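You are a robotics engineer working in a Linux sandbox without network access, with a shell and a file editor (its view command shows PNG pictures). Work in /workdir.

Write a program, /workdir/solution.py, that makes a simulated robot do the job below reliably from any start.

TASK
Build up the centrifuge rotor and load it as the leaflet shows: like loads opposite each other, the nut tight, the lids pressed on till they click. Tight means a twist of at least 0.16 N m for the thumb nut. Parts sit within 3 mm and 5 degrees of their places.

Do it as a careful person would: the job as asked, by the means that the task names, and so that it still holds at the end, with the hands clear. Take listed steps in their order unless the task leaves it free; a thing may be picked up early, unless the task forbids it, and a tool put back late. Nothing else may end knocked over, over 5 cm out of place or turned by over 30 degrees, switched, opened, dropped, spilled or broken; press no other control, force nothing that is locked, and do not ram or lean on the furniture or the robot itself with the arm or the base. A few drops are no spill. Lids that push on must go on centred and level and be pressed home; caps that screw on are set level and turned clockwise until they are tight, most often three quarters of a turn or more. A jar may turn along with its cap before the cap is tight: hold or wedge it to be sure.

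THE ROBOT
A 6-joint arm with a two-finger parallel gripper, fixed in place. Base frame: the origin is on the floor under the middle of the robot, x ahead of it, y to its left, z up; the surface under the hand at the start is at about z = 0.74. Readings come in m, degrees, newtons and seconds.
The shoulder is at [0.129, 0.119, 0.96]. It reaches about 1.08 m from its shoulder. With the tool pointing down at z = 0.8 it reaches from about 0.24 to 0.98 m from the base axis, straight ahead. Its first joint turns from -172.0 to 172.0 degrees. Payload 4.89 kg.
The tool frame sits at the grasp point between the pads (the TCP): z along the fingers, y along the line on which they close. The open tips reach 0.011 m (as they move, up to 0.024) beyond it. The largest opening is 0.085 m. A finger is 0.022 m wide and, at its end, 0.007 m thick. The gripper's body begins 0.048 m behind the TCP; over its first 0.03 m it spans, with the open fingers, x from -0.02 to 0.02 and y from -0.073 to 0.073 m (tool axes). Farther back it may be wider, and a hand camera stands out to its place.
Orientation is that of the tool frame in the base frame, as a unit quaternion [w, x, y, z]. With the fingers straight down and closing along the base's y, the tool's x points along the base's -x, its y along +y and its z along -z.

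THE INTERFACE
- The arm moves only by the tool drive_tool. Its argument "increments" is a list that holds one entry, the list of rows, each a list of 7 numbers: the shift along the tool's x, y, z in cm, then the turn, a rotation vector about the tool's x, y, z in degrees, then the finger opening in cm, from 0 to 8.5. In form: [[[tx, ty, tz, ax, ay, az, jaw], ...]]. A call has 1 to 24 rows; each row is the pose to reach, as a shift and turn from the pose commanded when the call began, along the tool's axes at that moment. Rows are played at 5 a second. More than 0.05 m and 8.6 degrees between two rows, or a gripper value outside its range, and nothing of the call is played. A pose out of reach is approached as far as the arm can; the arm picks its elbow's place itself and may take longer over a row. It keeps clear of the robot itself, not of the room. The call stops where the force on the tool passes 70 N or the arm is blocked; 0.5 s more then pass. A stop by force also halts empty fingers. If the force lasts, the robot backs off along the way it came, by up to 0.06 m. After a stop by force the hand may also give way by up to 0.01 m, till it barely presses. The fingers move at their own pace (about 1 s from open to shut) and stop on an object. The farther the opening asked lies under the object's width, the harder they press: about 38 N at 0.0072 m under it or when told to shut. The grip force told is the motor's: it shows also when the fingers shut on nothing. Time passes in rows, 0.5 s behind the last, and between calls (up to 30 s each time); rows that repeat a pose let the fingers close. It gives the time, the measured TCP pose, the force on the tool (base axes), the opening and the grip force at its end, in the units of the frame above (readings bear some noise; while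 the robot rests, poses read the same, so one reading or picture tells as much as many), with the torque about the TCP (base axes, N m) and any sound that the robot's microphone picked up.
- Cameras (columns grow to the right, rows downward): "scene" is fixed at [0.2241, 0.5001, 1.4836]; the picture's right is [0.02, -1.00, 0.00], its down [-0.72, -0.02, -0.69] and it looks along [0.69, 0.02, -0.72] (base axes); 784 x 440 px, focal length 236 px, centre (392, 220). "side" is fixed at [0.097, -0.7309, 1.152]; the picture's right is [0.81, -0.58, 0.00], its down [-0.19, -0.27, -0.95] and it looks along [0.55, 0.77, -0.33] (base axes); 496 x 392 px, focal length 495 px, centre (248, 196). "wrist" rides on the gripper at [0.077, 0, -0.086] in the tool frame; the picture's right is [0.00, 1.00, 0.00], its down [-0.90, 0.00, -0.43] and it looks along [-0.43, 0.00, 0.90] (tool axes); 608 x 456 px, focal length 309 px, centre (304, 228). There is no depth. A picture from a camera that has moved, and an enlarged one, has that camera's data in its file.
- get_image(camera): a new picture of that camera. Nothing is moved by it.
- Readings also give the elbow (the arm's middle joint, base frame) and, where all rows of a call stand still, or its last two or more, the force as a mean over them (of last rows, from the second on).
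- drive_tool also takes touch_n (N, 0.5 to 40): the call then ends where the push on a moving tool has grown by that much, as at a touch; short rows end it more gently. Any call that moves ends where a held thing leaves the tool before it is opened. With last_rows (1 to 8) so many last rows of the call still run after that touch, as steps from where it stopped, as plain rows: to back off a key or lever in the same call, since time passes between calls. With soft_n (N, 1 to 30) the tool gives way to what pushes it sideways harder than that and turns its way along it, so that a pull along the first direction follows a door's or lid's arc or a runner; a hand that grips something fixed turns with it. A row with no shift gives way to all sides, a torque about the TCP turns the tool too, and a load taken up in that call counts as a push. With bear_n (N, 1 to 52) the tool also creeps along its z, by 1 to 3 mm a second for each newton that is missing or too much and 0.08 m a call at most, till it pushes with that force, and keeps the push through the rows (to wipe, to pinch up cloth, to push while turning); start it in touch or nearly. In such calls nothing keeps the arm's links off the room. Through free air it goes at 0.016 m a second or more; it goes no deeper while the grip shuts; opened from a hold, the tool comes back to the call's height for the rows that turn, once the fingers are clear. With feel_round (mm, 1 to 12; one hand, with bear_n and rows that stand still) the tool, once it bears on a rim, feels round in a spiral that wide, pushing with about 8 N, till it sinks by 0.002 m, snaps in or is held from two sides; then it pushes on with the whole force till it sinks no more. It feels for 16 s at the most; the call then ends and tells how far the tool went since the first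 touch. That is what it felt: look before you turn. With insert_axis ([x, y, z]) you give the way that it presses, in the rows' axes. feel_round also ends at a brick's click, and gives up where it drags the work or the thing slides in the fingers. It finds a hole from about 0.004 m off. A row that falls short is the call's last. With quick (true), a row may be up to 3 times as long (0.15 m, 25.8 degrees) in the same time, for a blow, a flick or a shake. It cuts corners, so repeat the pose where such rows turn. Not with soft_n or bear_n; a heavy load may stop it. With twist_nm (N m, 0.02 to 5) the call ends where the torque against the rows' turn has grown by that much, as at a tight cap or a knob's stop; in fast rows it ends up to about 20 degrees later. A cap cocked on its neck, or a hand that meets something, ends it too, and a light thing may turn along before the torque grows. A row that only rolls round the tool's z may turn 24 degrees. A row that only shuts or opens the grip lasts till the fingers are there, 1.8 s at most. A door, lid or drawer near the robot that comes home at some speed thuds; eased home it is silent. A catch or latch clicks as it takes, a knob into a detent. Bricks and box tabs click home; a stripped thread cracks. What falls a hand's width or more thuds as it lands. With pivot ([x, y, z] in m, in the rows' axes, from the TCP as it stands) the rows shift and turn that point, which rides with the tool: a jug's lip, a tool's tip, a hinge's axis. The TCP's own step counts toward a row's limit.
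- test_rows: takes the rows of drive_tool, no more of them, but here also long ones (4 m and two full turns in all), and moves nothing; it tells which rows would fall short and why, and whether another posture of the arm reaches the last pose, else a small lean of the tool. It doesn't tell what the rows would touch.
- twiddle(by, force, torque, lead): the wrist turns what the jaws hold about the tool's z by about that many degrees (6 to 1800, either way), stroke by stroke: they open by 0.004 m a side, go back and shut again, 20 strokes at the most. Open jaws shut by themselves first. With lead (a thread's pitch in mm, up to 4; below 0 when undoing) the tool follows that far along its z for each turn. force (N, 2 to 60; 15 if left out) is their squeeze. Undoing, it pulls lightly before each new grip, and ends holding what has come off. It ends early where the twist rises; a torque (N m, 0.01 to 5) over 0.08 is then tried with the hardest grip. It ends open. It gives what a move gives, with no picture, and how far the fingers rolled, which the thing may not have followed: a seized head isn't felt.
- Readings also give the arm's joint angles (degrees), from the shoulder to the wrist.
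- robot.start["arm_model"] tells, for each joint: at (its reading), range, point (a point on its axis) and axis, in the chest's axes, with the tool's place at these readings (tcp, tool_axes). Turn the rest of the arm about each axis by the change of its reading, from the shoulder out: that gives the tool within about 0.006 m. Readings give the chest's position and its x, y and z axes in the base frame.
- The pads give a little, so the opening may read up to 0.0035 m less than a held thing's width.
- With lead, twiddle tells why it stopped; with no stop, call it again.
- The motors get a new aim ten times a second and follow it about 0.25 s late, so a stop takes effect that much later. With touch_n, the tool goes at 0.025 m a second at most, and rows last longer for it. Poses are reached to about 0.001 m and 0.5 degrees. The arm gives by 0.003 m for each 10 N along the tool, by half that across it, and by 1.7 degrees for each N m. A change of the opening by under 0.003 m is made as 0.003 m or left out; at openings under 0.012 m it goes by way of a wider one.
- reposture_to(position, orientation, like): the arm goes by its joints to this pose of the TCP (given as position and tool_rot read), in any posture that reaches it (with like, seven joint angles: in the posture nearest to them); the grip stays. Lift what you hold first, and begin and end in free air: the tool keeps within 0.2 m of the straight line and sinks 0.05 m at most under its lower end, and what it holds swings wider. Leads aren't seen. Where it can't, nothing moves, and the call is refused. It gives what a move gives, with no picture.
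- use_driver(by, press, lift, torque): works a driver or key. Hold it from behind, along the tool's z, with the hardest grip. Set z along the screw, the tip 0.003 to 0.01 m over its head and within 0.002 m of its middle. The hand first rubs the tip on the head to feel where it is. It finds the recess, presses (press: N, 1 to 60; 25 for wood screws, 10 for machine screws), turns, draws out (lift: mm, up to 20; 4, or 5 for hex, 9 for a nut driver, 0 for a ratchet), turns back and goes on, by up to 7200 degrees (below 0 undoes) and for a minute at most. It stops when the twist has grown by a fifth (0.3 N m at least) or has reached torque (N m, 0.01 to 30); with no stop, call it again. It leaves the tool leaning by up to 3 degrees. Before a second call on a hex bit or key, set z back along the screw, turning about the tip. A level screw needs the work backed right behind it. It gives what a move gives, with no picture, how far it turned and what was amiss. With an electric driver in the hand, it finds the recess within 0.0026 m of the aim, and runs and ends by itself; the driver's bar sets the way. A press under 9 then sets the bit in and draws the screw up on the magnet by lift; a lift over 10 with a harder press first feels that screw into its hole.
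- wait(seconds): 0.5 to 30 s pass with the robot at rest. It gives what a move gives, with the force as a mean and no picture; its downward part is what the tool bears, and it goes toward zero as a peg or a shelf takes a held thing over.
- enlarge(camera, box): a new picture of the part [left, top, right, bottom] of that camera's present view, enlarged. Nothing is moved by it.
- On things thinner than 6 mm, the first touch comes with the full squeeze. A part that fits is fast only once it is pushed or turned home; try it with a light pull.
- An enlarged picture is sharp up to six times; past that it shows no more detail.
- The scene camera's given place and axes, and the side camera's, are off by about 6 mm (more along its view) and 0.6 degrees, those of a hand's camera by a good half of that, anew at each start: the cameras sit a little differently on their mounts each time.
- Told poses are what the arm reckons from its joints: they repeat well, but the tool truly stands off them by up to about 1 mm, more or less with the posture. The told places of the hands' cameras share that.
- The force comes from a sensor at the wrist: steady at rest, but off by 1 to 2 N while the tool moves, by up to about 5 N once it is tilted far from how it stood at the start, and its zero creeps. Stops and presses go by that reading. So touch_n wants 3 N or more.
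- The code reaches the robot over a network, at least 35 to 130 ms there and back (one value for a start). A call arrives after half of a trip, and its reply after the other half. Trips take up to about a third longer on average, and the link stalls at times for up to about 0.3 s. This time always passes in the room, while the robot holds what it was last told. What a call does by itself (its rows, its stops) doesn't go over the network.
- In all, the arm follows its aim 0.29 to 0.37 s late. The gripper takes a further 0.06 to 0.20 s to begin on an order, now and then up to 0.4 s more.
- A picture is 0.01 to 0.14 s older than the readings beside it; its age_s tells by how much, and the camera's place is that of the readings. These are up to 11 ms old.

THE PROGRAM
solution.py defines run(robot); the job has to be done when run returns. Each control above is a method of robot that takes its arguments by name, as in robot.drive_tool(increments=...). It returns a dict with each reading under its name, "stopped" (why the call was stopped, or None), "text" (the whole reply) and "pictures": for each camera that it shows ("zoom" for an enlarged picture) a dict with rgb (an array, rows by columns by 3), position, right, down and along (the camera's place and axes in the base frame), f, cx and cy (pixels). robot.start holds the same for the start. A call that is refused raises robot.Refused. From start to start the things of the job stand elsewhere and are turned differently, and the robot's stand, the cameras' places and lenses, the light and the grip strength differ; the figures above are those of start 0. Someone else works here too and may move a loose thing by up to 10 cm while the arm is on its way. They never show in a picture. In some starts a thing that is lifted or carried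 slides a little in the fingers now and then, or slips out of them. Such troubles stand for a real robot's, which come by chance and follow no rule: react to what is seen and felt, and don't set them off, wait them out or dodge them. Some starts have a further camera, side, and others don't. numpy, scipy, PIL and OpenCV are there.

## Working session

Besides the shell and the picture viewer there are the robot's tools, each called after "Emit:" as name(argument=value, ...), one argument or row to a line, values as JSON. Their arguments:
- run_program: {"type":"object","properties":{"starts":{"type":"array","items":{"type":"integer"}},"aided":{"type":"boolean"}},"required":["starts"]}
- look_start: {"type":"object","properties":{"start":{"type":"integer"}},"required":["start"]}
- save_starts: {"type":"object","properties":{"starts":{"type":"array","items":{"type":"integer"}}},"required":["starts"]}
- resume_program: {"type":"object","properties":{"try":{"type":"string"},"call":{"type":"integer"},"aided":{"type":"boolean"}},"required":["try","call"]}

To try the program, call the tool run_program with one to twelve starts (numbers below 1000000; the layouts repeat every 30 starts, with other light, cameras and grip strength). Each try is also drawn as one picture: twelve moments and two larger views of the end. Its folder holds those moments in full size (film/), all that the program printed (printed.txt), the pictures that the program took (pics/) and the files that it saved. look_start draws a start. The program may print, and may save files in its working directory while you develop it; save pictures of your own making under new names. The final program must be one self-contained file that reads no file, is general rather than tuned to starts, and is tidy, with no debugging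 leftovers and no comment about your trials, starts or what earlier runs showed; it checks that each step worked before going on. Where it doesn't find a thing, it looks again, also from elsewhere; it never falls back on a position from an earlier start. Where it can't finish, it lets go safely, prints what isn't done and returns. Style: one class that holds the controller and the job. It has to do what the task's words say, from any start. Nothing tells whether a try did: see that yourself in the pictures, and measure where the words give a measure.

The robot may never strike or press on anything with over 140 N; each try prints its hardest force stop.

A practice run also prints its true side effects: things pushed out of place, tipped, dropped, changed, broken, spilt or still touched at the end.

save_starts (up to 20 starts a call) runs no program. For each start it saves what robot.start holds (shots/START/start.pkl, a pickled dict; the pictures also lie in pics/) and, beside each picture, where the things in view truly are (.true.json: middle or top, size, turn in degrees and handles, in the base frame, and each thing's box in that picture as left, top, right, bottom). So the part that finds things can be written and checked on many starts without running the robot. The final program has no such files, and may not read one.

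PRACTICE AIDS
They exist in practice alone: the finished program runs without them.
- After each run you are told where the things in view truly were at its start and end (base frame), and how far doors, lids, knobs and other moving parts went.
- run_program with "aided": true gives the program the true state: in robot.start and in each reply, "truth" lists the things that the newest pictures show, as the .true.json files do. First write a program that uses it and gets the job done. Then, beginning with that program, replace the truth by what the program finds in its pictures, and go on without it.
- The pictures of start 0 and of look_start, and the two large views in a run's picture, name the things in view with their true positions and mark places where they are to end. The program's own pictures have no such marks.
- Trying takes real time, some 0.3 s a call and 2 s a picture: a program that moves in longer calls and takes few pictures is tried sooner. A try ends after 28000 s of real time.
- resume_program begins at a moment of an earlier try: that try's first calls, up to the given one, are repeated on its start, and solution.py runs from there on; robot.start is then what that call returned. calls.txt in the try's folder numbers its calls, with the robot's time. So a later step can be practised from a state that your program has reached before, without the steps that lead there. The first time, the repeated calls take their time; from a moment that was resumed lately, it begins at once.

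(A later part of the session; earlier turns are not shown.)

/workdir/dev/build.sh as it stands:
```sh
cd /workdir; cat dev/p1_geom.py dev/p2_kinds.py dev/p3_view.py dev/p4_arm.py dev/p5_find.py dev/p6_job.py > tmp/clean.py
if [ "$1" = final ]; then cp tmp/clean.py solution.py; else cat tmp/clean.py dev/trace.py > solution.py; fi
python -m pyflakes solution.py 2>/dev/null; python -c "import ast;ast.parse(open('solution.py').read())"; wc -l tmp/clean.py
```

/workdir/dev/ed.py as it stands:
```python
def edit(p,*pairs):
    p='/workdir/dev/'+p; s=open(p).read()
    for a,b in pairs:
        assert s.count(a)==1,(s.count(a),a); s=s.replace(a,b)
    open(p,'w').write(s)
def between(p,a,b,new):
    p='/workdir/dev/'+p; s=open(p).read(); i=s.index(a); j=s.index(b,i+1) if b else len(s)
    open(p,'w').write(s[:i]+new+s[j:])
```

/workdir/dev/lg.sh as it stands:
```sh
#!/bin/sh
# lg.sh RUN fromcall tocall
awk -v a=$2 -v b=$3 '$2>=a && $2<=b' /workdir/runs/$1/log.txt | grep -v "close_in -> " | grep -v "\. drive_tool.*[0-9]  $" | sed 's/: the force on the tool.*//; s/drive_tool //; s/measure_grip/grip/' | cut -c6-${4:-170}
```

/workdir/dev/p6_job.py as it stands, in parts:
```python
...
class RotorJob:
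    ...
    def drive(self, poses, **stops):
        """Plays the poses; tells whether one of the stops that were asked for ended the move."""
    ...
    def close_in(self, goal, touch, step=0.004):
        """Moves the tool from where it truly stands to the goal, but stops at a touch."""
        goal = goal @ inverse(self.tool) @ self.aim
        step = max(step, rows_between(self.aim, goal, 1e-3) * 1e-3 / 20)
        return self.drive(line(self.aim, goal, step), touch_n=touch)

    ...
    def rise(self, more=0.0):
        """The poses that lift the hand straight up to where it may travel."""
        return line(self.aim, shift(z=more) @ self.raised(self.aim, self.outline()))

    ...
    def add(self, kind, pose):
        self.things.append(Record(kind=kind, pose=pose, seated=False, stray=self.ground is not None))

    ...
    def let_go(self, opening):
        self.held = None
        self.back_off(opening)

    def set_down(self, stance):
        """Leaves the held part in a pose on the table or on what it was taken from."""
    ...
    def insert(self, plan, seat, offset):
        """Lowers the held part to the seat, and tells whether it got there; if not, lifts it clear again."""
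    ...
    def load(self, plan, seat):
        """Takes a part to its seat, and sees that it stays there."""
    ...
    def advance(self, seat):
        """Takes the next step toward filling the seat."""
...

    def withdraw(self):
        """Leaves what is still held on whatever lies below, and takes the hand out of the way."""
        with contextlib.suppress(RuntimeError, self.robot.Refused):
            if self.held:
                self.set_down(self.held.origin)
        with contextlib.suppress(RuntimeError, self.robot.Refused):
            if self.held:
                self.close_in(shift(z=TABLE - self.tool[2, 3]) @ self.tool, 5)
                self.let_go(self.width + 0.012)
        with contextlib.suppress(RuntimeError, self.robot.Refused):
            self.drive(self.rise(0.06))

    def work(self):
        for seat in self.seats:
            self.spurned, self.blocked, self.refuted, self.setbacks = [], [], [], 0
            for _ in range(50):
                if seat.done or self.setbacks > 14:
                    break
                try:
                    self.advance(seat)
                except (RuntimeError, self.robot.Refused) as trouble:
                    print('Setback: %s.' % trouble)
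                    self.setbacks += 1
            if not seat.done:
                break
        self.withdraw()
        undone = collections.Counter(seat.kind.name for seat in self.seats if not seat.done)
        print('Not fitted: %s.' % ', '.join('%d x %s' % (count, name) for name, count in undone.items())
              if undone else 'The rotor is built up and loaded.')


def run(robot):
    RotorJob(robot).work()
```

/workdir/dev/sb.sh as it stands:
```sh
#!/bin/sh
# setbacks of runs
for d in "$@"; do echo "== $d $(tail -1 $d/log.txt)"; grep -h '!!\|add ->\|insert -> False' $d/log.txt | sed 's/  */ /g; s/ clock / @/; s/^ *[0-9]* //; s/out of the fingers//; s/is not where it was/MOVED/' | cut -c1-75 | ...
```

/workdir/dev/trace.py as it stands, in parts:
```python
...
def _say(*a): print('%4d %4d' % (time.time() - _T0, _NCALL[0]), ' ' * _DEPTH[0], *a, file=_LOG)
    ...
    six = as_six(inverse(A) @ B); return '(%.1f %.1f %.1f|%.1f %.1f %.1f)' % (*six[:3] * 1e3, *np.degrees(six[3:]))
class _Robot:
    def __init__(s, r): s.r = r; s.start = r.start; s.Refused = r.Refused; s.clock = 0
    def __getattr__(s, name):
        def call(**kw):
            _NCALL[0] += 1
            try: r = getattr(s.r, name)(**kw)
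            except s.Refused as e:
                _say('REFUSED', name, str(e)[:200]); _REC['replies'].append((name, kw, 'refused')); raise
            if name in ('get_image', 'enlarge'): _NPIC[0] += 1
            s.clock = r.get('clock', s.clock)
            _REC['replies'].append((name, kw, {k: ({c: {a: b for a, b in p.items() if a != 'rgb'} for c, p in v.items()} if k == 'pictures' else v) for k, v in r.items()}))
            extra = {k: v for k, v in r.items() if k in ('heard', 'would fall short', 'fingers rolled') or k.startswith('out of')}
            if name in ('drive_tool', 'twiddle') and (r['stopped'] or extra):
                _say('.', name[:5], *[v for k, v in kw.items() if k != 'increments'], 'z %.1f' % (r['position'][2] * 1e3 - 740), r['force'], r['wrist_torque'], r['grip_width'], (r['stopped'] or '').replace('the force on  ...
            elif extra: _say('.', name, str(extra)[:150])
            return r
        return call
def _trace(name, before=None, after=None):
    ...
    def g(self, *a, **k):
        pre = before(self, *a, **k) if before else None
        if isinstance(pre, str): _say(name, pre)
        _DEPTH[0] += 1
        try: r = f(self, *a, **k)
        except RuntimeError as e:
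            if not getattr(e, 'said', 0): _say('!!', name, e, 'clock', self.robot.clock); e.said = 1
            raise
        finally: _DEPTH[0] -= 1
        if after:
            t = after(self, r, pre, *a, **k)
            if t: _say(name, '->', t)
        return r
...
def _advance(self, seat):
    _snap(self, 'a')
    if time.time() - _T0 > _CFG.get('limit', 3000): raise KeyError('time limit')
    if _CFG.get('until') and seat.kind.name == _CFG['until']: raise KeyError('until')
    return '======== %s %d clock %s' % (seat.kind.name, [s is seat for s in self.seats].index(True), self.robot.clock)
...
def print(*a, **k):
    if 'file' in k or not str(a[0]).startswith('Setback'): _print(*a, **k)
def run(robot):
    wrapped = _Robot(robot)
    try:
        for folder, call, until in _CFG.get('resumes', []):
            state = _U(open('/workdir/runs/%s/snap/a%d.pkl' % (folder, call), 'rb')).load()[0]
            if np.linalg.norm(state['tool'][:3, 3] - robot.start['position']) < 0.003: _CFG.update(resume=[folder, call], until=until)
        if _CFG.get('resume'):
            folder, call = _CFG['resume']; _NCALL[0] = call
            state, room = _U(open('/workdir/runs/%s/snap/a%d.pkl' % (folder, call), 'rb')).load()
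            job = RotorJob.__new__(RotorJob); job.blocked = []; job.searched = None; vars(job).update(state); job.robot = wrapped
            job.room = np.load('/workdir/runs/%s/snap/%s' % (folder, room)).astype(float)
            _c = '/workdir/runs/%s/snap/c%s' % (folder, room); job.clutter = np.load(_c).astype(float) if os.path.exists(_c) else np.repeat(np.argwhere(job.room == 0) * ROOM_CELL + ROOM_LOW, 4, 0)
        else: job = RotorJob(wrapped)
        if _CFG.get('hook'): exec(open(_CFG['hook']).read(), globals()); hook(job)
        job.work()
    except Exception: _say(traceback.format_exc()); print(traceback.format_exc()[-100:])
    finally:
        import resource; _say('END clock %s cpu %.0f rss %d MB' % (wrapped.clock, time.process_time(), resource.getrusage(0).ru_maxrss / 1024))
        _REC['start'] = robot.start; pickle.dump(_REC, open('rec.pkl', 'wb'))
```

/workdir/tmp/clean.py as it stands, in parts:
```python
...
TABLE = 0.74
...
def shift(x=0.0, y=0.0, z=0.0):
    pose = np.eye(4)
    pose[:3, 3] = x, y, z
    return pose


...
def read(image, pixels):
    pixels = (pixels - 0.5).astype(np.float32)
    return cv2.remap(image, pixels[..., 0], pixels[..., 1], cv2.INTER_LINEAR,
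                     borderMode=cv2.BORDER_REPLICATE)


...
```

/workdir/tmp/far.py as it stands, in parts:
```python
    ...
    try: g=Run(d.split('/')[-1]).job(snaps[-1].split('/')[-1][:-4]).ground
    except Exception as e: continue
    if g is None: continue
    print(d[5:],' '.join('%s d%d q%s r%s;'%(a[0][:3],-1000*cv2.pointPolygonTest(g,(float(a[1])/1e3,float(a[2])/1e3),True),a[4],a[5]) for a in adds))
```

```bash
cd /workdir; for r in 023_start25 024_start23; do echo == $r; sh dev/lg.sh $r 0 900 150 | grep -v 'travel\|look_at\|^ *File\|^    ' | head -46; done; head -c 600 runs/024_start23/log.txt; tail -25 runs/024_start23/log.txt | cut -c1-150
```

```text
== 023_start25
 337  advance ======== blue adapter 7 clock 0
 337   search [0.684 0.278 0.921]
 351     confirm -> rotor q0.45 [619.7 236.5 45.8|90 t0.1] (-0.2 -0.1 0.0|0.0 -0.0 -0.5) #0
 351     add -> blue adapter[669.4 273.7 93.2|-116 t88.7] q0.67 r0.43
 351    revise -> missing []
 351  advance ======== blue adapter 7 clock 758.6
 351    plan -> none
 352    plan -> cost 7.9 (hold 1.5 w51 take 4.4 o69 lean 58 leave 2.0 o65 lean 29) [669.4 273.7 93.2|-116 t88.7]
 356     confirm -> blue adapter q0.65 [668.3 273.2 93.2|64 t89.3] (-0.4 0.0 -0.2|-0.5 0.3 -0.0) #5
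 360    take -> width 51.3 clock 803.3
 363     grip -> q0.89 (-0.2 -0.0 0.8|-0.1 0.2 0.0) foot [-0.   0.1  1. ] #6
 366     . drive 4 z 84.8 [0.2, 0.7, 1.4] [-0.07, -0.07, 0.08] 0.0513 stopped in row 7: F  
 369     confirm -> blue adapter q0.96 [520.5 459.9 -0.0|132 t0.0] (-0.2 0.2 -0.0|-0.0 -0.0 0.5) #7
 369  advance ======== blue adapter 7 clock 820.9
 370    plan -> cost 0.9 (hold 0.0 w33 take 0.2 o51 lean 0 leave 0.7 o41 lean 0) [520.5 459.9 -0.0|132 t0.0]
 374      confirm -> blue adapter q0.91 [520.5 460.3 -0.0|-48 t0.1] (-0.1 0.1 -0.0|0.0 -0.0 -0.0) #9
 378     take -> width 32.6 clock 833.7
 381      confirm -> bucket q0.80 [686.0 237.4 11.5|91 t0.0] (-0.2 0.1 -0.0|-0.0 0.0 -0.3) #10
 382      grip -> q0.85 (0.3 -0.0 0.3|-0.2 0.1 -0.0) foot [0.3 0.2 0.3] #11
 386      grip -> q0.85 (0.3 -0.0 0.3|-0.2 0.1 0.0) foot [0.3 0.2 0.3] #12
 389      . drive 6 z 103.7 [-0.5, 0.2, 1.6] [0.08, 0.0, -0.01] 0.0326 stopped in row 5: F  
 389     insert -> True left 0.3
 392     confirm -> blue adapter q0.86 [686.4 237.1 15.1|91 t0.1] (-0.3 -0.4 0.0|-0.0 -0.1 0.4) #13
 392     occupy -> seat err (-0.3 -0.4 0.0|-0.0 -0.1 0.4)
 392  Traceback (most recent call last):
 392  END clock 856.1 cpu 59 rss 282 MB
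== 024_start23
 512  advance ======== lid 16 clock 0
 512   search [0.45  0.351 0.913]
 526     confirm -> rotor q0.52 [536.4 282.8 45.8|90 t0.1] (0.2 0.0 -0.0|0.0 -0.0 -0.3) #0
 526     add -> lid[361.6 457.3 57.2|75 t180.0] q0.73 r0.32
 526    revise -> missing []
 526  advance ======== lid 16 clock 1017.6
 526    plan -> none
 526    plan -> none
 527    plan -> cost 9.0 (hold 3.0 w64 take 3.1 o82 lean 45 leave 2.8 o78 lean 42) [361.6 457.3 57.2|75 t180.0]
 531     confirm -> lid q0.85 [361.4 456.9 57.1|75 t179.9] (-0.1 0.4 0.1|-0.1 0.0 -0.1) #2
 535    take -> width 64.1 clock 1040.2
 538     grip -> q0.87 (0.3 -0.0 0.5|0.1 0.1 -0.2) foot [0.3 0.  0.5] #3
 541     . drive 4 z 30.7 [0.0, -0.7, 2.3] [0.25, -0.16, -0.03] 0.0641 stopped in row 8: F  
 544     confirm -> lid q0.70 [357.3 482.7 23.6|143 t92.6] (-0.1 0.1 -0.4|-0.0 0.2 0.0) #4
 544  advance ======== lid 16 clock 1057.7
 544    plan -> none
 545    plan -> cost 8.3 (hold 1.5 w60 take 2.8 o78 lean 32 leave 4.0 o74 lean 59) [357.3 482.7 23.6|143 t92.6]
 549     confirm -> lid q0.67 [357.5 482.6 23.5|143 t92.6] (0.1 0.0 0.6|-0.0 0.0 0.0) #6
 553    take -> width 59.8 clock 1074.3
 556     grip -> q0.74 (-0.5 0.0 0.3|0.2 -0.1 -0.0) foot [-0.5 -0.   0.2] #7
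 559     . drive 4 z 44.4 [-0.7, -1.3, 2.9] [0.31, -0.23, 0.0] 0.0598 stopped in row 7: F  
 562     confirm -> lid q0.76 [340.2 490.3 -0.0|145 t0.1] (-0.2 -0.3 -0.0|-0.1 0.0 0.2) #8
 562  advance ======== lid 16 clock 1091.3
 563    plan -> cost 0.3 (hold 0.0 w42 take 0.2 o60 lean 0 leave 0.1 o50 lean 0) [340.2 490.3 -0.0|145 t0.1]
 568      confirm -> lid q0.59 [340.2 490.8 -0.0|-35 t0.1] (0.1 0.1 -0.0|-0.0 0.0 0.3) #10
 572     take -> width 41.8 clock 1108.5
 574      confirm -> bucket q0.69 [470.4 282.9 11.6|90 t0.0] (0.6 -0.1 0.0|-0.0 0.0 -0.2) #11
 575      grip -> q0.72 (-0.1 0.0 0.4|0.3 -0.1 -0.1) foot [-0.1 -0.1  0.4] #12
 579      grip -> q0.67 (-0.1 0.0 0.4|0.3 -0.1 -0.0) foot [-0.1 -0.1  0.4] #13
 582      . drive 6 z 126.2 [1.0, 0.1, 3.4] [-0.02, 0.13, 0.0] 0.0418 stopped in row 5: F  
 583      . drive 26 z 124.9 [0.8, -0.2, 3.5] [0.02, 0.08, -0.01] 0.0418 stopped in row 11: F {'heard': 'snap'}
 583     insert -> True left 0.5
 586     confirm -> lid q0.56 [471.6 283.3 71.3|90 t0.1] (0.3 -1.2 0.0|-0.0 -0.0 -0.2) #14
 586     occupy -> seat err (0.3 -1.2 0.0|-0.0 -0.0 -0.2)
 586  advance ======== lid 17 clock 1129.7
 586    plan -> none
 587    plan -> cost 7.8 (hold 1.5 w60 take 3.2 o78 lean 47 leave 3.1 o74 lean 45) [365.2 -97.0 23.6|119 t92.6]
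 591     confirm -> lid q0.50 [365.3 -96.7 23.6|119 t92.6] (-0.2 -0.1 -0.5|-0.0 -0.0 -0.0) #16
 595    take -> width 59.8 clock 1145.9
 598     grip -> q0.83 (-0.3 0.1 1.1|-0.1 0.0 0.1) foot [-0.3  0.2  1.1] #17
 601     . drive 4 z 46.8 [2.8, 0.1, -0.2] [0.0, 0.19, -0.05] 0.0598 stopped in row 8: F  
 604     confirm -> lid q0.82 [339.6 459.5 -0.1|84 t0.1] (-0.1 0.1 -0.1|-0.1 -0.0 0.1) #18
 604  advance ======== lid 17 clock 1162.9
 605    plan -> cost 0.2 (hold 0.0 w42 take 0.0 o60 lean 0 leave 0.1 o50 lean 0) [339.6 459.5 -0.1|84 t0.1]
 610      confirm -> lid q0.64 [339.5 459.6 -0.1|84 t0.1] (-0.2 0.0 -0.0|0.0 -0.1 0.0) #20
 614     take -> width 41.8 clock 1180.2
1136  512  advance ======== lid 16 clock 0
1136  512   search [0.45  0.351 0.913]
1159  526     confirm -> rotor q0.52 [536.4 282.8 45.8|90 t0.1] (0.2 0.0 -0.0|0.0 -0.0 -0.3) #0
1163  526     add -> lid[361.6 457.3 57.2|75 t180.0] q0.73 r0.32
1164  526    revise -> missing []
1164  526  advance ======== lid 16 clock 1017.6
1165  526    plan -> none
1165  526    plan -> none
1175  527    plan -> cost 9.0 (hold 3.0 w64 take 3.1 o82 lean 45 leave 2.8 o78 lean 42) [361.6 457.3 57.2|75 t180.0]
1185  531     confirm -> lid q0.85 [361.4 456.9 57.1|75 t179.9] (-0.1 0.4 0.1|-0.1 0.0 -0.1) #2
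1194  535 1462  628  advance ======== lid 18 clock 1200.2
1462  628    plan -> none
1465  629    plan -> cost 7.8 (hold 1.5 w60 take 3.3 o78 lean 47 leave 3.0 o74 lean 45) [688.4 -106.6 23.6|-90 t92.6]
1472  631     confirm -> lid q0.36 [690.0 -108.1 23.6|88 t92.6] (-1.6 0.1 -1.6|0.0 1.3 0.1) #25
1475  633     confirm -> lid q0.57 [689.4 -108.0 23.6|88 t92.7] (-1.4 0.1 -1.0|-0.1 1.1 0.0) #26
1486  637    take -> width 59.8 clock 1218.2
1499  640     measure_grip -> q0.71 (0.6 0.0 1.3|-0.1 -0.1 -0.1) foot [0.5 0.1 1.3] #27
1511  643     . drive 4 z 46.8 [-0.5, -0.5, 3.4] [-0.2, -0.17, 0.0] 0.0598 stopped in row 7: F  
1516  646     confirm -> lid q0.74 [370.2 -170.1 -0.0|36 t0.0] (0.1 0.2 -0.0|-0.0 -0.0 0.3) #28
1516  646  Traceback (most recent call last):
  File "solution.py", line 1719, in run
    job.work()
    ~~~~~~~~^^
  File "solution.py", line 1596, in work
    self.advance(seat)
    ~~~~~~~~~~~~^^^^^^
  File "solution.py", line 1640, in g
    pre = before(self, *a, **k) if before else None
          ~~~~~~^^^^^^^^^^^^^^^
  File "solution.py", line 1680, in _advance
    if time.time() - _T0 > _CFG.get('limit', 3000): raise KeyError('time limit')
                                                    ^^^^^^^^^^^^^^^^^^^^^^^^^^^^
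KeyError: 'time limit'

1516  646  END clock 1235.6 cpu 23 rss 268 MB
```

```bash
cd /workdir; cat > tmp/slips.py <<'E'
import sys,re; sys.path.insert(0,'dev')
from ov import *
for d in sorted(glob.glob('runs/0[12]?_start*')):
    if not os.path.exists(d+'/rec.pkl'): continue
    try: R=pickle.load(open(d+'/rec.pkl','rb'))['replies']
    except Exception: continue
    L=open(d+'/log.txt').read(); kinds=re.findall(r'the ([a-z ]+) slipped',L); k=0; grip=None
    for i,(n,kw,r) in enumerate(R):
        if r=='refused' or n!='drive_tool': continue
        if r['grip_force']>20 and grip is None: grip=r
        if 'left the tool' in str(r['stopped']) and grip:
            p,q=np.array(grip['position']),np.array(r['position'])
            print(d[5:],i+1,kinds[k] if k<len(kinds) else '?','from',p.round(2),'up %.0f aside %.0f after %.1fs'%((q[2]-p[2])*1e3,np.linalg.norm((q-p)[:2])*1e3,r['clock']-grip['clock'])); k+=1
        if r['grip_force']<20: grip=None
E
python tmp/slips.py; python - <<'E'
import json,glob
zs=set()
for f in glob.glob('/workdir/shots/*/pics/*scene*.true.json'):
    t=json.load(open(f)); t=t if isinstance(t,list) else t.get('things',t)
    for x in t:
        if 'stand' in str(x.get('name','')): zs.add(round(x['middle'][2],4))
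print(zs,len(glob.glob('/workdir/shots/*')))
E
```

```text
012_start11 171 part from [0.45 0.55 0.82] up 148 aside 205 after 3.9s
012_start11 180 part from [0.37 0.26 0.82] up 40 aside 1 after 1.4s
013_start1 154 part from [0.65 0.41 0.82] up 149 aside 12 after 2.9s
013_start5 205 part from [0.51 0.55 0.82] up 39 aside 0 after 1.4s
013_start5 256 part from [0.46 0.4  0.82] up 145 aside 1 after 2.5s
015_start1 398 bottle from [0.81 0.06 0.85] up 146 aside 126 after 3.6s
015_start27 78 rotor from [ 1.07 -0.    0.78] up 41 aside 1 after 1.5s
015_start27 193 bucket from [ 0.84 -0.08  0.82] up 144 aside 6 after 2.9s
015_start27 239 bucket from [0.95 0.09 0.82] up 143 aside 1 after 2.5s
015_start4 177 bucket from [0.29 0.7  0.82] up 153 aside 479 after 5.2s
015_start5 201 bucket from [0.5  0.55 0.82] up 40 aside 0 after 1.6s
017_start10 178 bucket from [0.46 0.34 0.82] up 146 aside 6 after 2.6s
017_start12 132 bucket from [0.49 0.59 0.82] up 146 aside 9 after 3.1s
017_start9 198 bucket from [0.35 0.45 0.82] up 145 aside 0 after 2.7s
018_start12 220 blue adapter from [0.57 0.17 0.83] up 39 aside 0 after 1.5s
018_start17 102 nut from [0.63 0.27 0.77] up 145 aside 0 after 2.6s
018_start20 80 rotor from [0.72 0.65 0.78] up 144 aside 1 after 2.7s
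019_start21 206 bucket from [0.61 0.39 0.82] up 39 aside 162 after 14.2s
019_start26 268 blue adapter from [0.6  0.18 0.83] up 144 aside 19 after 3.3s
021_start24 89 rotor from [0.69 0.43 0.81] up 39 aside 0 after 1.3sTraceback (most recent call last):
  File "<stdin>", line 6, in <module>
KeyError: 'middle'
```

```bash
cd /workdir; python - <<'E'
import sys; sys.path.insert(0,'dev')
from ed import *
between('p6_job.py','    def withdraw(self):','def run(robot)','''    def withdraw(self):
        """Leaves what is still held on whatever lies below, and takes the hand out of the way."""
        with contextlib.suppress(Exception):
            if self.held:
                self.set_down(self.held.origin)
        with contextlib.suppress(Exception):
            if self.held:
                self.close_in(shift(z=TABLE - self.tool[2, 3]) @ self.tool, 5)
                self.let_go(self.width + 0.012)
        with contextlib.suppress(Exception):
            self.drive(self.rise(0.06))

    def fill(self, seat):
        """Works at a seat until it is done or there have been too many setbacks; tells which."""
        self.spurned, self.blocked, self.refuted, self.setbacks = [], [], [], 0
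        for _ in range(50):
            if seat.done or self.setbacks > 14:
                break
            try:
                self.advance(seat)
            except Exception as trouble:
                print('Setback: %s.' % trouble)
                self.setbacks += 1
        return seat.done

    def work(self):
        for seat in self.seats:
            if not self.fill(seat):
                break
        self.withdraw()
        undone = collections.Counter(seat.kind.name for seat in self.seats if not seat.done)
        print('Not fitted: %s.' % ', '.join('%d x %s' % (count, name) for name, count in undone.items())
              if undone else 'The rotor is built up and loaded.')


''')
edit('trace.py',("raise KeyError('time limit')","raise _Stop('time limit')"),("raise KeyError('until')","raise _Stop('until')"),
("class _Robot:","class _Stop(BaseException): pass\nclass _Robot:"),
("    except Exception: _say(traceback.format_exc()); print(traceback.format_exc()[-100:])","    except _Stop as e: _say('STOP', e); print('STOP', e)\n    except Exception: _say(traceback.format_exc()); print(traceback.format_exc()[-100:])"),
("""        except RuntimeError as e:
            if not getattr(e, 'said', 0): _say('!!', name, e, 'clock', self.robot.clock); e.said = 1
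""","""        except Exception as e:
            if not getattr(e, 'said', 0): _say('!!', name, e if isinstance(e, RuntimeError) else 'BUG ' + traceback.format_exc(), 'clock', self.robot.clock); e.said = 1
"""))
E
sh dev/build.sh; awk 'length>120{print FILENAME": "FNR": "length}' tmp/clean.py; python -m pyflakes tmp/clean.py; python -m pycodestyle --max-line-length=120 tmp/clean.py 2>&1 | head; echo '{"limit":6000}' > tmp/cfg.json
```

```text
1613 tmp/clean.py
python3.13: No module named pycodestyle
python3.13: No module named pyflakes
```

Emit:
run_program(
  starts=[29,30,32,33,36,37,38],
)

```text
start 29: the program ran to its end; ended at 1829 s after 880 calls; force stops 0; side effects: none; picture: runs/025_start29/film.png
truly, at the start (base frame, m): rotor stand middle [0.567, 0.164, 0.787], turned -91.0 degrees; centrifuge rotor middle [0.635, 0.546, 0.758], turned 131.0 degrees; rotor bucket middle [0.586, 0.363, 0.773], turned -143.0 degrees; tube adapter middle [0.56, -0.127, 0.776], turned -127.0 degrees; culture tube middle [0.641, -0.013, 0.795], turned -90.0 degrees; culture tube middle [0.641, -0.063, 0.795], turned -90.0 degrees; rotor bucket middle [0.425, 0.317, 0.773], turned -157.0 degrees; tube adapter middle [0.459, -0.071, 0.776], turned 142.0 degrees; culture tube middle [0.693, -0.013, 0.795], turned -90.0 degrees; culture tube middle [0.693, -0.063, 0.795], turned -90.0 degrees; rotor bucket middle [0.731, 0.143, 0.773], turned -90.0 degrees; tube adapter middle [0.413, 0.07, 0.776], turned 23.0 degrees; specimen bottle middle [0.552, 0.005, 0.79], turned -115.0 degrees; rotor bucket middle [0.477, 0.411, 0.773], turned 82.0 degrees; tube adapter middle [0.633, -0.203, 0.776], turned 98.0 degrees; specimen bottle middle [0.753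, 0.047, 0.79], turned 167.0 degrees
truly, at the end (base frame, m): rotor stand middle [0.567, 0.164, 0.787], turned -91.0 degrees; centrifuge rotor middle [0.567, 0.164, 0.804], turned 90.0 degrees; rotor bucket middle [0.633, 0.165, 0.785], turned 90.0 degrees; tube adapter middle [0.633, 0.165, 0.792], turned -90.0 degrees; culture tube middle [0.635, 0.153, 0.812], turned -81.0 degrees; culture tube middle [0.503, 0.151, 0.812], turned 57.0 degrees; rotor bucket middle [0.568, 0.097, 0.785], turned -180.0 degrees; tube adapter middle [0.501, 0.164, 0.792], turned 90.0 degrees; culture tube middle [0.503, 0.177, 0.812], turned -61.0 degrees; culture tube middle [0.635, 0.177, 0.812], turned 18.0 degrees; rotor bucket middle [0.567, 0.23, 0.785], turned -180.0 degrees; tube adapter middle [0.567, 0.23, 0.792], turned 1.0 degrees; specimen bottle middle [0.567, 0.231, 0.812], turned -89.0 degrees; rotor bucket middle [0.5, 0.164, 0.785], turned 90.0 degrees; tube adapter middle [0.569, 0.098, 0.792], turned -180.0 degrees; specimen bottle middle [0.569, 0.099, 0.812], turned 163.0 degrees
The rotor is built up and loaded.

start 30: the program ran to its end; ended at 1092 s after 602 calls; force stops 0; side effects: none; picture: runs/025_start30/film.png
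truly, at the start (base frame, m): rotor stand middle [0.588, 0.177, 0.787], turned 29.0 degrees; centrifuge rotor middle [0.604, 0.606, 0.758], turned 131.0 degrees; rotor bucket middle [0.421, 0.241, 0.773], turned -91.0 degrees; tube adapter middle [0.762, 0.128, 0.776], turned -11.0 degrees; culture tube middle [0.655, -0.032, 0.795], turned -95.0 degrees; culture tube middle [0.651, -0.081, 0.795], turned -95.0 degrees; rotor bucket middle [0.564, 0.382, 0.773], turned -93.0 degrees; tube adapter middle [0.452, -0.057, 0.776], turned 128.0 degrees; culture tube middle [0.707, -0.036, 0.795], turned -95.0 degrees; culture tube middle [0.703, -0.086, 0.795], turned -95.0 degrees; rotor bucket middle [0.784, 0.442, 0.773], turned -52.0 degrees; tube adapter middle [0.777, 0.236, 0.776], turned -21.0 degrees; specimen bottle middle [0.469, -0.32, 0.79], turned -103.0 degrees; rotor bucket middle [0.439, 0.58, 0.773], turned -103.0 degrees; tube adapter middle [0.845, -0.177, 0.776], turned 89.0 degrees; specimen bottle middle [0.586, -0.052, 0.79], turned -108.0 degrees
truly, at the end (base frame, m): rotor stand middle [0.588, 0.177, 0.787], turned 29.0 degrees; centrifuge rotor middle [0.588, 0.177, 0.804], turned 118.0 degrees; rotor bucket middle [0.529, 0.147, 0.785], turned 118.0 degrees; tube adapter middle [0.529, 0.147, 0.792], turned -62.0 degrees; culture tube middle [0.641, 0.219, 0.812], turned -87.0 degrees; culture tube middle [0.522, 0.157, 0.812], turned -53.0 degrees; rotor bucket middle [0.557, 0.236, 0.785], turned -152.0 degrees; tube adapter middle [0.647, 0.208, 0.792], turned 118.0 degrees; culture tube middle [0.534, 0.135, 0.812], turned -114.0 degrees; culture tube middle [0.653, 0.197, 0.812], turned -126.0 degrees; rotor bucket middle [0.62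, 0.118, 0.785], turned 28.0 degrees; tube adapter middle [0.619, 0.119, 0.792], turned 28.0 degrees; specimen bottle middle [0.619, 0.119, 0.812], turned -38.0 degrees; rotor bucket middle [0.646, 0.208, 0.785], turned 118.0 degrees; tube adapter middle [0.557, 0.236, 0.792], turned -152.0 degrees; specimen bottle middle [0.557, 0.234, 0.812], turned -79.0 degrees
The rotor is built up and loaded.

start 32: the program ran to its end; ended at 1115 s after 601 calls; force stops 0; side effects: none; picture: runs/025_start32/film.png
truly, at the start (base frame, m): rotor stand middle [0.62, 0.235, 0.787], turned -90.0 degrees; centrifuge rotor middle [0.684, 0.541, 0.758], turned -160.0 degrees; rotor bucket middle [0.481, 0.453, 0.773], turned -168.0 degrees; tube adapter middle [0.829, -0.12, 0.776], turned -76.0 degrees; culture tube middle [0.664, 0.06, 0.795], turned -90.0 degrees; culture tube middle [0.664, 0.01, 0.795], turned -90.0 degrees; rotor bucket middle [0.456, 0.572, 0.773], turned 169.0 degrees; tube adapter middle [0.448, 0.077, 0.776], turned -169.0 degrees; culture tube middle [0.716, 0.06, 0.795], turned -90.0 degrees; culture tube middle [0.716, 0.01, 0.795], turned -90.0 degrees; rotor bucket middle [0.585, 0.387, 0.773], turned 157.0 degrees; tube adapter middle [0.579, 0.017, 0.776], turned 140.0 degrees; specimen bottle middle [0.534, 0.089, 0.79], turned -155.0 degrees; rotor bucket middle [0.54, 0.585, 0.773], turned -91.0 degrees; tube adapter middle [0.475, 0.193, 0.776], turned 157.0 degrees; specimen bottle middle [0.783, 0.253, 0.79], turned -176.0 degrees
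truly, at the end (base frame, m): rotor stand middle [0.62, 0.235, 0.787], turned -90.0 degrees; centrifuge rotor middle [0.62, 0.235, 0.804], turned -179.0 degrees; rotor bucket middle [0.554, 0.234, 0.785], turned -89.0 degrees; tube adapter middle [0.686, 0.236, 0.792], turned 91.0 degrees; culture tube middle [0.556, 0.247, 0.812], turned -4.0 degrees; culture tube middle [0.556, 0.222, 0.812], turned -41.0 degrees; rotor bucket middle [0.621, 0.169, 0.785], turned -179.0 degrees; tube adapter middle [0.555, 0.234, 0.792], turned -89.0 degrees; culture tube middle [0.685, 0.224, 0.812], turned -59.0 degrees; culture tube middle [0.685, 0.249, 0.812], turned 18.0 degrees; rotor bucket middle [0.687, 0.236, 0.785], turned -89.0 degrees; tube adapter middle [0.621, 0.168, 0.792], turned -180.0 degrees; specimen bottle middle [0.619, 0.302, 0.812], turned -114.0 degrees; rotor bucket middle [0.62, 0.301, 0.785], turned -179.0 degrees; tube adapter middle [0.619, 0.302, 0.792], turned -179.0 degrees; specimen bottle middle [0.621, 0.167, 0.812], turned 169.0 degrees
The rotor is built up and loaded.

start 33: the program ran to its end; ended at 1237 s after 678 calls; force stops 0; side effects: none; picture: runs/025_start33/film.png
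truly, at the start (base frame, m): rotor stand middle [0.623, 0.171, 0.787], turned 5.0 degrees; centrifuge rotor middle [0.696, 0.51, 0.758], turned -161.0 degrees; rotor bucket middle [0.456, 0.565, 0.773], turned 82.0 degrees; tube adapter middle [0.493, -0.063, 0.776], turned 104.0 degrees; culture tube middle [0.705, -0.013, 0.795], turned -93.0 degrees; culture tube middle [0.703, -0.063, 0.795], turned -93.0 degrees; rotor bucket middle [0.461, 0.179, 0.773], turned 147.0 degrees; tube adapter middle [0.666, -0.197, 0.776], turned -5.0 degrees; culture tube middle [0.757, -0.016, 0.795], turned -93.0 degrees; culture tube middle [0.755, -0.066, 0.795], turned -93.0 degrees; rotor bucket middle [0.529, 0.332, 0.773], turned 50.0 degrees; tube adapter middle [0.776, 0.092, 0.776], turned 148.0 degrees; specimen bottle middle [0.825, -0.194, 0.79], turned 118.0 degrees; rotor bucket middle [0.504, 0.434, 0.773], turned -83.0 degrees; tube adapter middle [0.596, -0.235, 0.776], turned 83.0 degrees; specimen bottle middle [0.586, -0.024, 0.79], turned 99.0 degrees
truly, at the end (base frame, m): rotor stand middle [0.623, 0.171, 0.787], turned 5.0 degrees; centrifuge rotor middle [0.623, 0.171, 0.804], turned -175.0 degrees; rotor bucket middle [0.689, 0.177, 0.785], turned -85.0 degrees; tube adapter middle [0.689, 0.177, 0.792], turned 96.0 degrees; culture tube middle [0.559, 0.152, 0.812], turned -121.0 degrees; culture tube middle [0.688, 0.19, 0.812], turned -82.0 degrees; rotor bucket middle [0.617, 0.237, 0.785], turned 5.0 degrees; tube adapter middle [0.557, 0.165, 0.792], turned -85.0 degrees; culture tube middle [0.691, 0.165, 0.812], turned -176.0 degrees; culture tube middle [0.557, 0.178, 0.812], turned -23.0 degrees; rotor bucket middle [0.556, 0.165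, 0.785], turned -85.0 degrees; tube adapter middle [0.617, 0.237, 0.792], turned -175.0 degrees; specimen bottle middle [0.629, 0.105, 0.812], turned 151.0 degrees; rotor bucket middle [0.629, 0.104, 0.785], turned -175.0 degrees; tube adapter middle [0.629, 0.105, 0.792], turned -175.0 degrees; specimen bottle middle [0.617, 0.238, 0.812], turned 133.0 degrees
The rotor is built up and loaded.

start 36: the program ran to its end; ended at 1148 s after 606 calls; force stops 0; side effects: none; picture: runs/025_start36/film.png
truly, at the start (base frame, m): rotor stand middle [0.61, 0.3, 0.787], turned -94.0 degrees; centrifuge rotor middle [0.81, 0.636, 0.758], turned 67.0 degrees; rotor bucket middle [0.454, 0.49, 0.773], turned -89.0 degrees; tube adapter middle [0.654, -0.063, 0.776], turned -96.0 degrees; culture tube middle [0.658, 0.133, 0.795], turned -82.0 degrees; culture tube middle [0.665, 0.083, 0.795], turned -82.0 degrees; rotor bucket middle [0.514, 0.127, 0.773], turned 68.0 degrees; tube adapter middle [0.553, -0.109, 0.776], turned 105.0 degrees; culture tube middle [0.71, 0.14, 0.795], turned -82.0 degrees; culture tube middle [0.717, 0.091, 0.795], turned -82.0 degrees; rotor bucket middle [0.704, 0.476, 0.773], turned 94.0 degrees; tube adapter middle [0.785, 0.367, 0.776], turned -38.0 degrees; specimen bottle middle [0.774, 0.281, 0.79], turned -59.0 degrees; rotor bucket middle [0.558, 0.648, 0.773], turned 3.0 degrees; tube adapter middle [0.591, 0.074, 0.776], turned 93.0 degrees; specimen bottle middle [0.464, 0.246, 0.79], turned -20.0 degrees
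truly, at the end (base frame, m): rotor stand middle [0.61, 0.3, 0.787], turned -94.0 degrees; centrifuge rotor middle [0.61, 0.3, 0.804], turned -3.0 degrees; rotor bucket middle [0.606, 0.233, 0.785], turned 176.0 degrees; tube adapter middle [0.675, 0.297, 0.792], turned 87.0 degrees; culture tube middle [0.673, 0.284, 0.812], turned -46.0 degrees; culture tube middle [0.542, 0.292, 0.812], turned -28.0 degrees; rotor bucket middle [0.676, 0.297, 0.785], turned 87.0 degrees; tube adapter middle [0.544, 0.304, 0.792], turned -93.0 degrees; culture tube middle [0.544, 0.317, 0.812], turned 19.0 degrees; culture tube middle [0.674, 0.31, 0.812], turned 1.0 degrees; rotor bucket middle [0.614, 0.366, 0.785], turned -3.0 degrees; tube adapter middle [0.607, 0.234, 0.792], turned -4.0 degrees; specimen bottle middle [0.613, 0.367, 0.812], turned -48.0 degrees; rotor bucket middle [0.545, 0.305, 0.785], turned 87.0 degrees; tube adapter middle [0.613, 0.367, 0.792], turned 177.0 degrees; specimen bottle middle [0.607, 0.235, 0.812], turned -27.0 degrees
The rotor is built up and loaded.

start 37: the program ran to its end; ended at 1083 s after 599 calls; force stops 0; side effects: none; picture: runs/025_start37/film.png
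truly, at the start (base frame, m): rotor stand middle [0.483, 0.119, 0.787], turned -179.0 degrees; centrifuge rotor middle [0.575, 0.515, 0.758], turned 71.0 degrees; rotor bucket middle [0.381, 0.357, 0.773], turned 174.0 degrees; tube adapter middle [0.396, 0.263, 0.776], turned -38.0 degrees; culture tube middle [0.555, -0.035, 0.795], turned -94.0 degrees; culture tube middle [0.551, -0.085, 0.795], turned -94.0 degrees; rotor bucket middle [0.602, 0.316, 0.773], turned 155.0 degrees; tube adapter middle [0.353, -0.04, 0.776], turned -22.0 degrees; culture tube middle [0.607, -0.039, 0.795], turned -94.0 degrees; culture tube middle [0.603, -0.089, 0.795], turned -94.0 degrees; rotor bucket middle [0.503, 0.325, 0.773], turned -116.0 degrees; tube adapter middle [0.462, -0.204, 0.776], turned -74.0 degrees; specimen bottle middle [0.71, 0.066, 0.79], turned 163.0 degrees; rotor bucket middle [0.378, 0.453, 0.773], turned -7.0 degrees; tube adapter middle [0.468, -0.022, 0.776], turned -115.0 degrees; specimen bottle middle [0.646, 0.098, 0.79], turned 91.0 degrees
truly, at the end (base frame, m): rotor stand middle [0.483, 0.119, 0.787], turned -179.0 degrees; centrifuge rotor middle [0.483, 0.119, 0.804], turned 1.0 degrees; rotor bucket middle [0.416, 0.117, 0.785], turned 91.0 degrees; tube adapter middle [0.417, 0.117, 0.792], turned -88.0 degrees; culture tube middle [0.418, 0.104, 0.812], turned -132.0 degrees; culture tube middle [0.55, 0.133, 0.812], turned -73.0 degrees; rotor bucket middle [0.549, 0.12, 0.785], turned 91.0 degrees; tube adapter middle [0.549, 0.12, 0.792], turned -89.0 degrees; culture tube middle [0.551, 0.107, 0.812], turned -180.0 degrees; culture tube middle [0.417, 0.129, 0.812], turned -43.0 degrees; rotor bucket middle [0.482, 0.185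, 0.785], turned -179.0 degrees; tube adapter middle [0.485, 0.053, 0.792], turned 1.0 degrees; specimen bottle middle [0.482, 0.186, 0.812], turned 165.0 degrees; rotor bucket middle [0.485, 0.053, 0.785], turned 1.0 degrees; tube adapter middle [0.482, 0.186, 0.792], turned -178.0 degrees; specimen bottle middle [0.485, 0.051, 0.812], turned 95.0 degrees
The rotor is built up and loaded.

start 38: the program ran to its end; ended at 2197 s after 1306 calls; force stops 0; side effects: none; picture: runs/025_start38/film.png
truly, at the start (base frame, m): rotor stand middle [0.479, 0.134, 0.787], turned 2.0 degrees; centrifuge rotor middle [0.784, 0.471, 0.758], turned 143.0 degrees; rotor bucket middle [0.395, 0.362, 0.773], turned -38.0 degrees; tube adapter middle [0.392, -0.065, 0.776], turned -102.0 degrees; culture tube middle [0.688, -0.097, 0.795], turned -108.0 degrees; culture tube middle [0.673, -0.145, 0.795], turned -108.0 degrees; rotor bucket middle [0.568, 0.386, 0.773], turned -84.0 degrees; tube adapter middle [0.509, -0.021, 0.776], turned 49.0 degrees; culture tube middle [0.738, -0.113, 0.795], turned -108.0 degrees; culture tube middle [0.722, -0.161, 0.795], turned -108.0 degrees; rotor bucket middle [0.684, 0.153, 0.773], turned 131.0 degrees; tube adapter middle [0.525, -0.291, 0.776], turned 81.0 degrees; specimen bottle middle [0.478, -0.116, 0.79], turned 150.0 degrees; rotor bucket middle [0.506, 0.548, 0.773], turned -141.0 degrees; tube adapter middle [0.576, -0.222, 0.776], turned 174.0 degrees; specimen bottle middle [0.566, -0.14, 0.79], turned -155.0 degrees
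truly, at the end (base frame, m): rotor stand middle [0.479, 0.134, 0.787], turned 2.0 degrees; centrifuge rotor middle [0.479, 0.134, 0.804], turned 92.0 degrees; rotor bucket middle [0.476, 0.2, 0.785], turned 2.0 degrees; tube adapter middle [0.549, 0.49, 0.777], turned -138.0 degrees; culture tube middle [0.688, -0.097, 0.795], turned -108.0 degrees; culture tube middle [0.673, -0.145, 0.795], turned -108.0 degrees; rotor bucket middle [0.482, 0.068, 0.785], turned -178.0 degrees; tube adapter middle [0.433, 0.139, 0.838], turned -47.0 degrees; culture tube middle [0.738, -0.113, 0.795], turned -108.0 degrees; culture tube middle [0.722, -0.161, 0.795], turned -108.0 degrees; rotor bucket middle [0.544, 0.137, 0.785], turned 92.0 degrees; tube adapter middle [0.525, -0.291, 0.776], turned 81.0 degrees; specimen bottle middle [0.478, -0.116, 0.79], turned 150.0 degrees; rotor bucket middle [0.412, 0.132, 0.785], turned 92.0 degrees; tube adapter middle [0.576, -0.222, 0.776], turned 174.0 degrees; specimen bottle middle [0.566, -0.14, 0.79], turned -155.0 degrees
Not fitted: 2 x blue adapter, 2 x yellow adapter, 4 x tube, 2 x bottle, 4 x lid.
```

```bash
cd /workdir; W=130 sh dev/sb.sh runs/025_* | head -70
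```

```text
== runs/025_start29 2909  880  END clock 1828.6 cpu 714 rss 557 MB
133 !! travel the bucket slipped  @380.3;147 add -> bucket[473.4 413.0 -0.0|75 t0.0] q0.56 r0.27;147 add -> bucket[575.0 340.2 20.

== runs/025_start30 1763  602  END clock 1091.8 cpu 153 rss 575 MB

== runs/025_start32 1778  601  END clock 1114.5 cpu 149 rss 575 MB

== runs/025_start33 2024  678  END clock 1236.7 cpu 180 rss 574 MB
202 !! travel the bucket slipped  @462.7;216 add -> bucket[453.7 154.1 20.0|9 t90.0] q0.50 r0.21;663 insert -> False left 30.4;

== runs/025_start36 1822  606  END clock 1148.1 cpu 193 rss 588 MB

== runs/025_start37 1688  599  END clock 1082.7 cpu 122 rss 558 MB

== runs/025_start38 4003 1306  END clock 2197.1 cpu 492 rss 594 MB
79 !! take the rotor did not come between the fingers @132.2;93 add -> rotor[730.2 410.2 -0.0|57 t0.0] q0.66 r1.57;251 !! insert t
```

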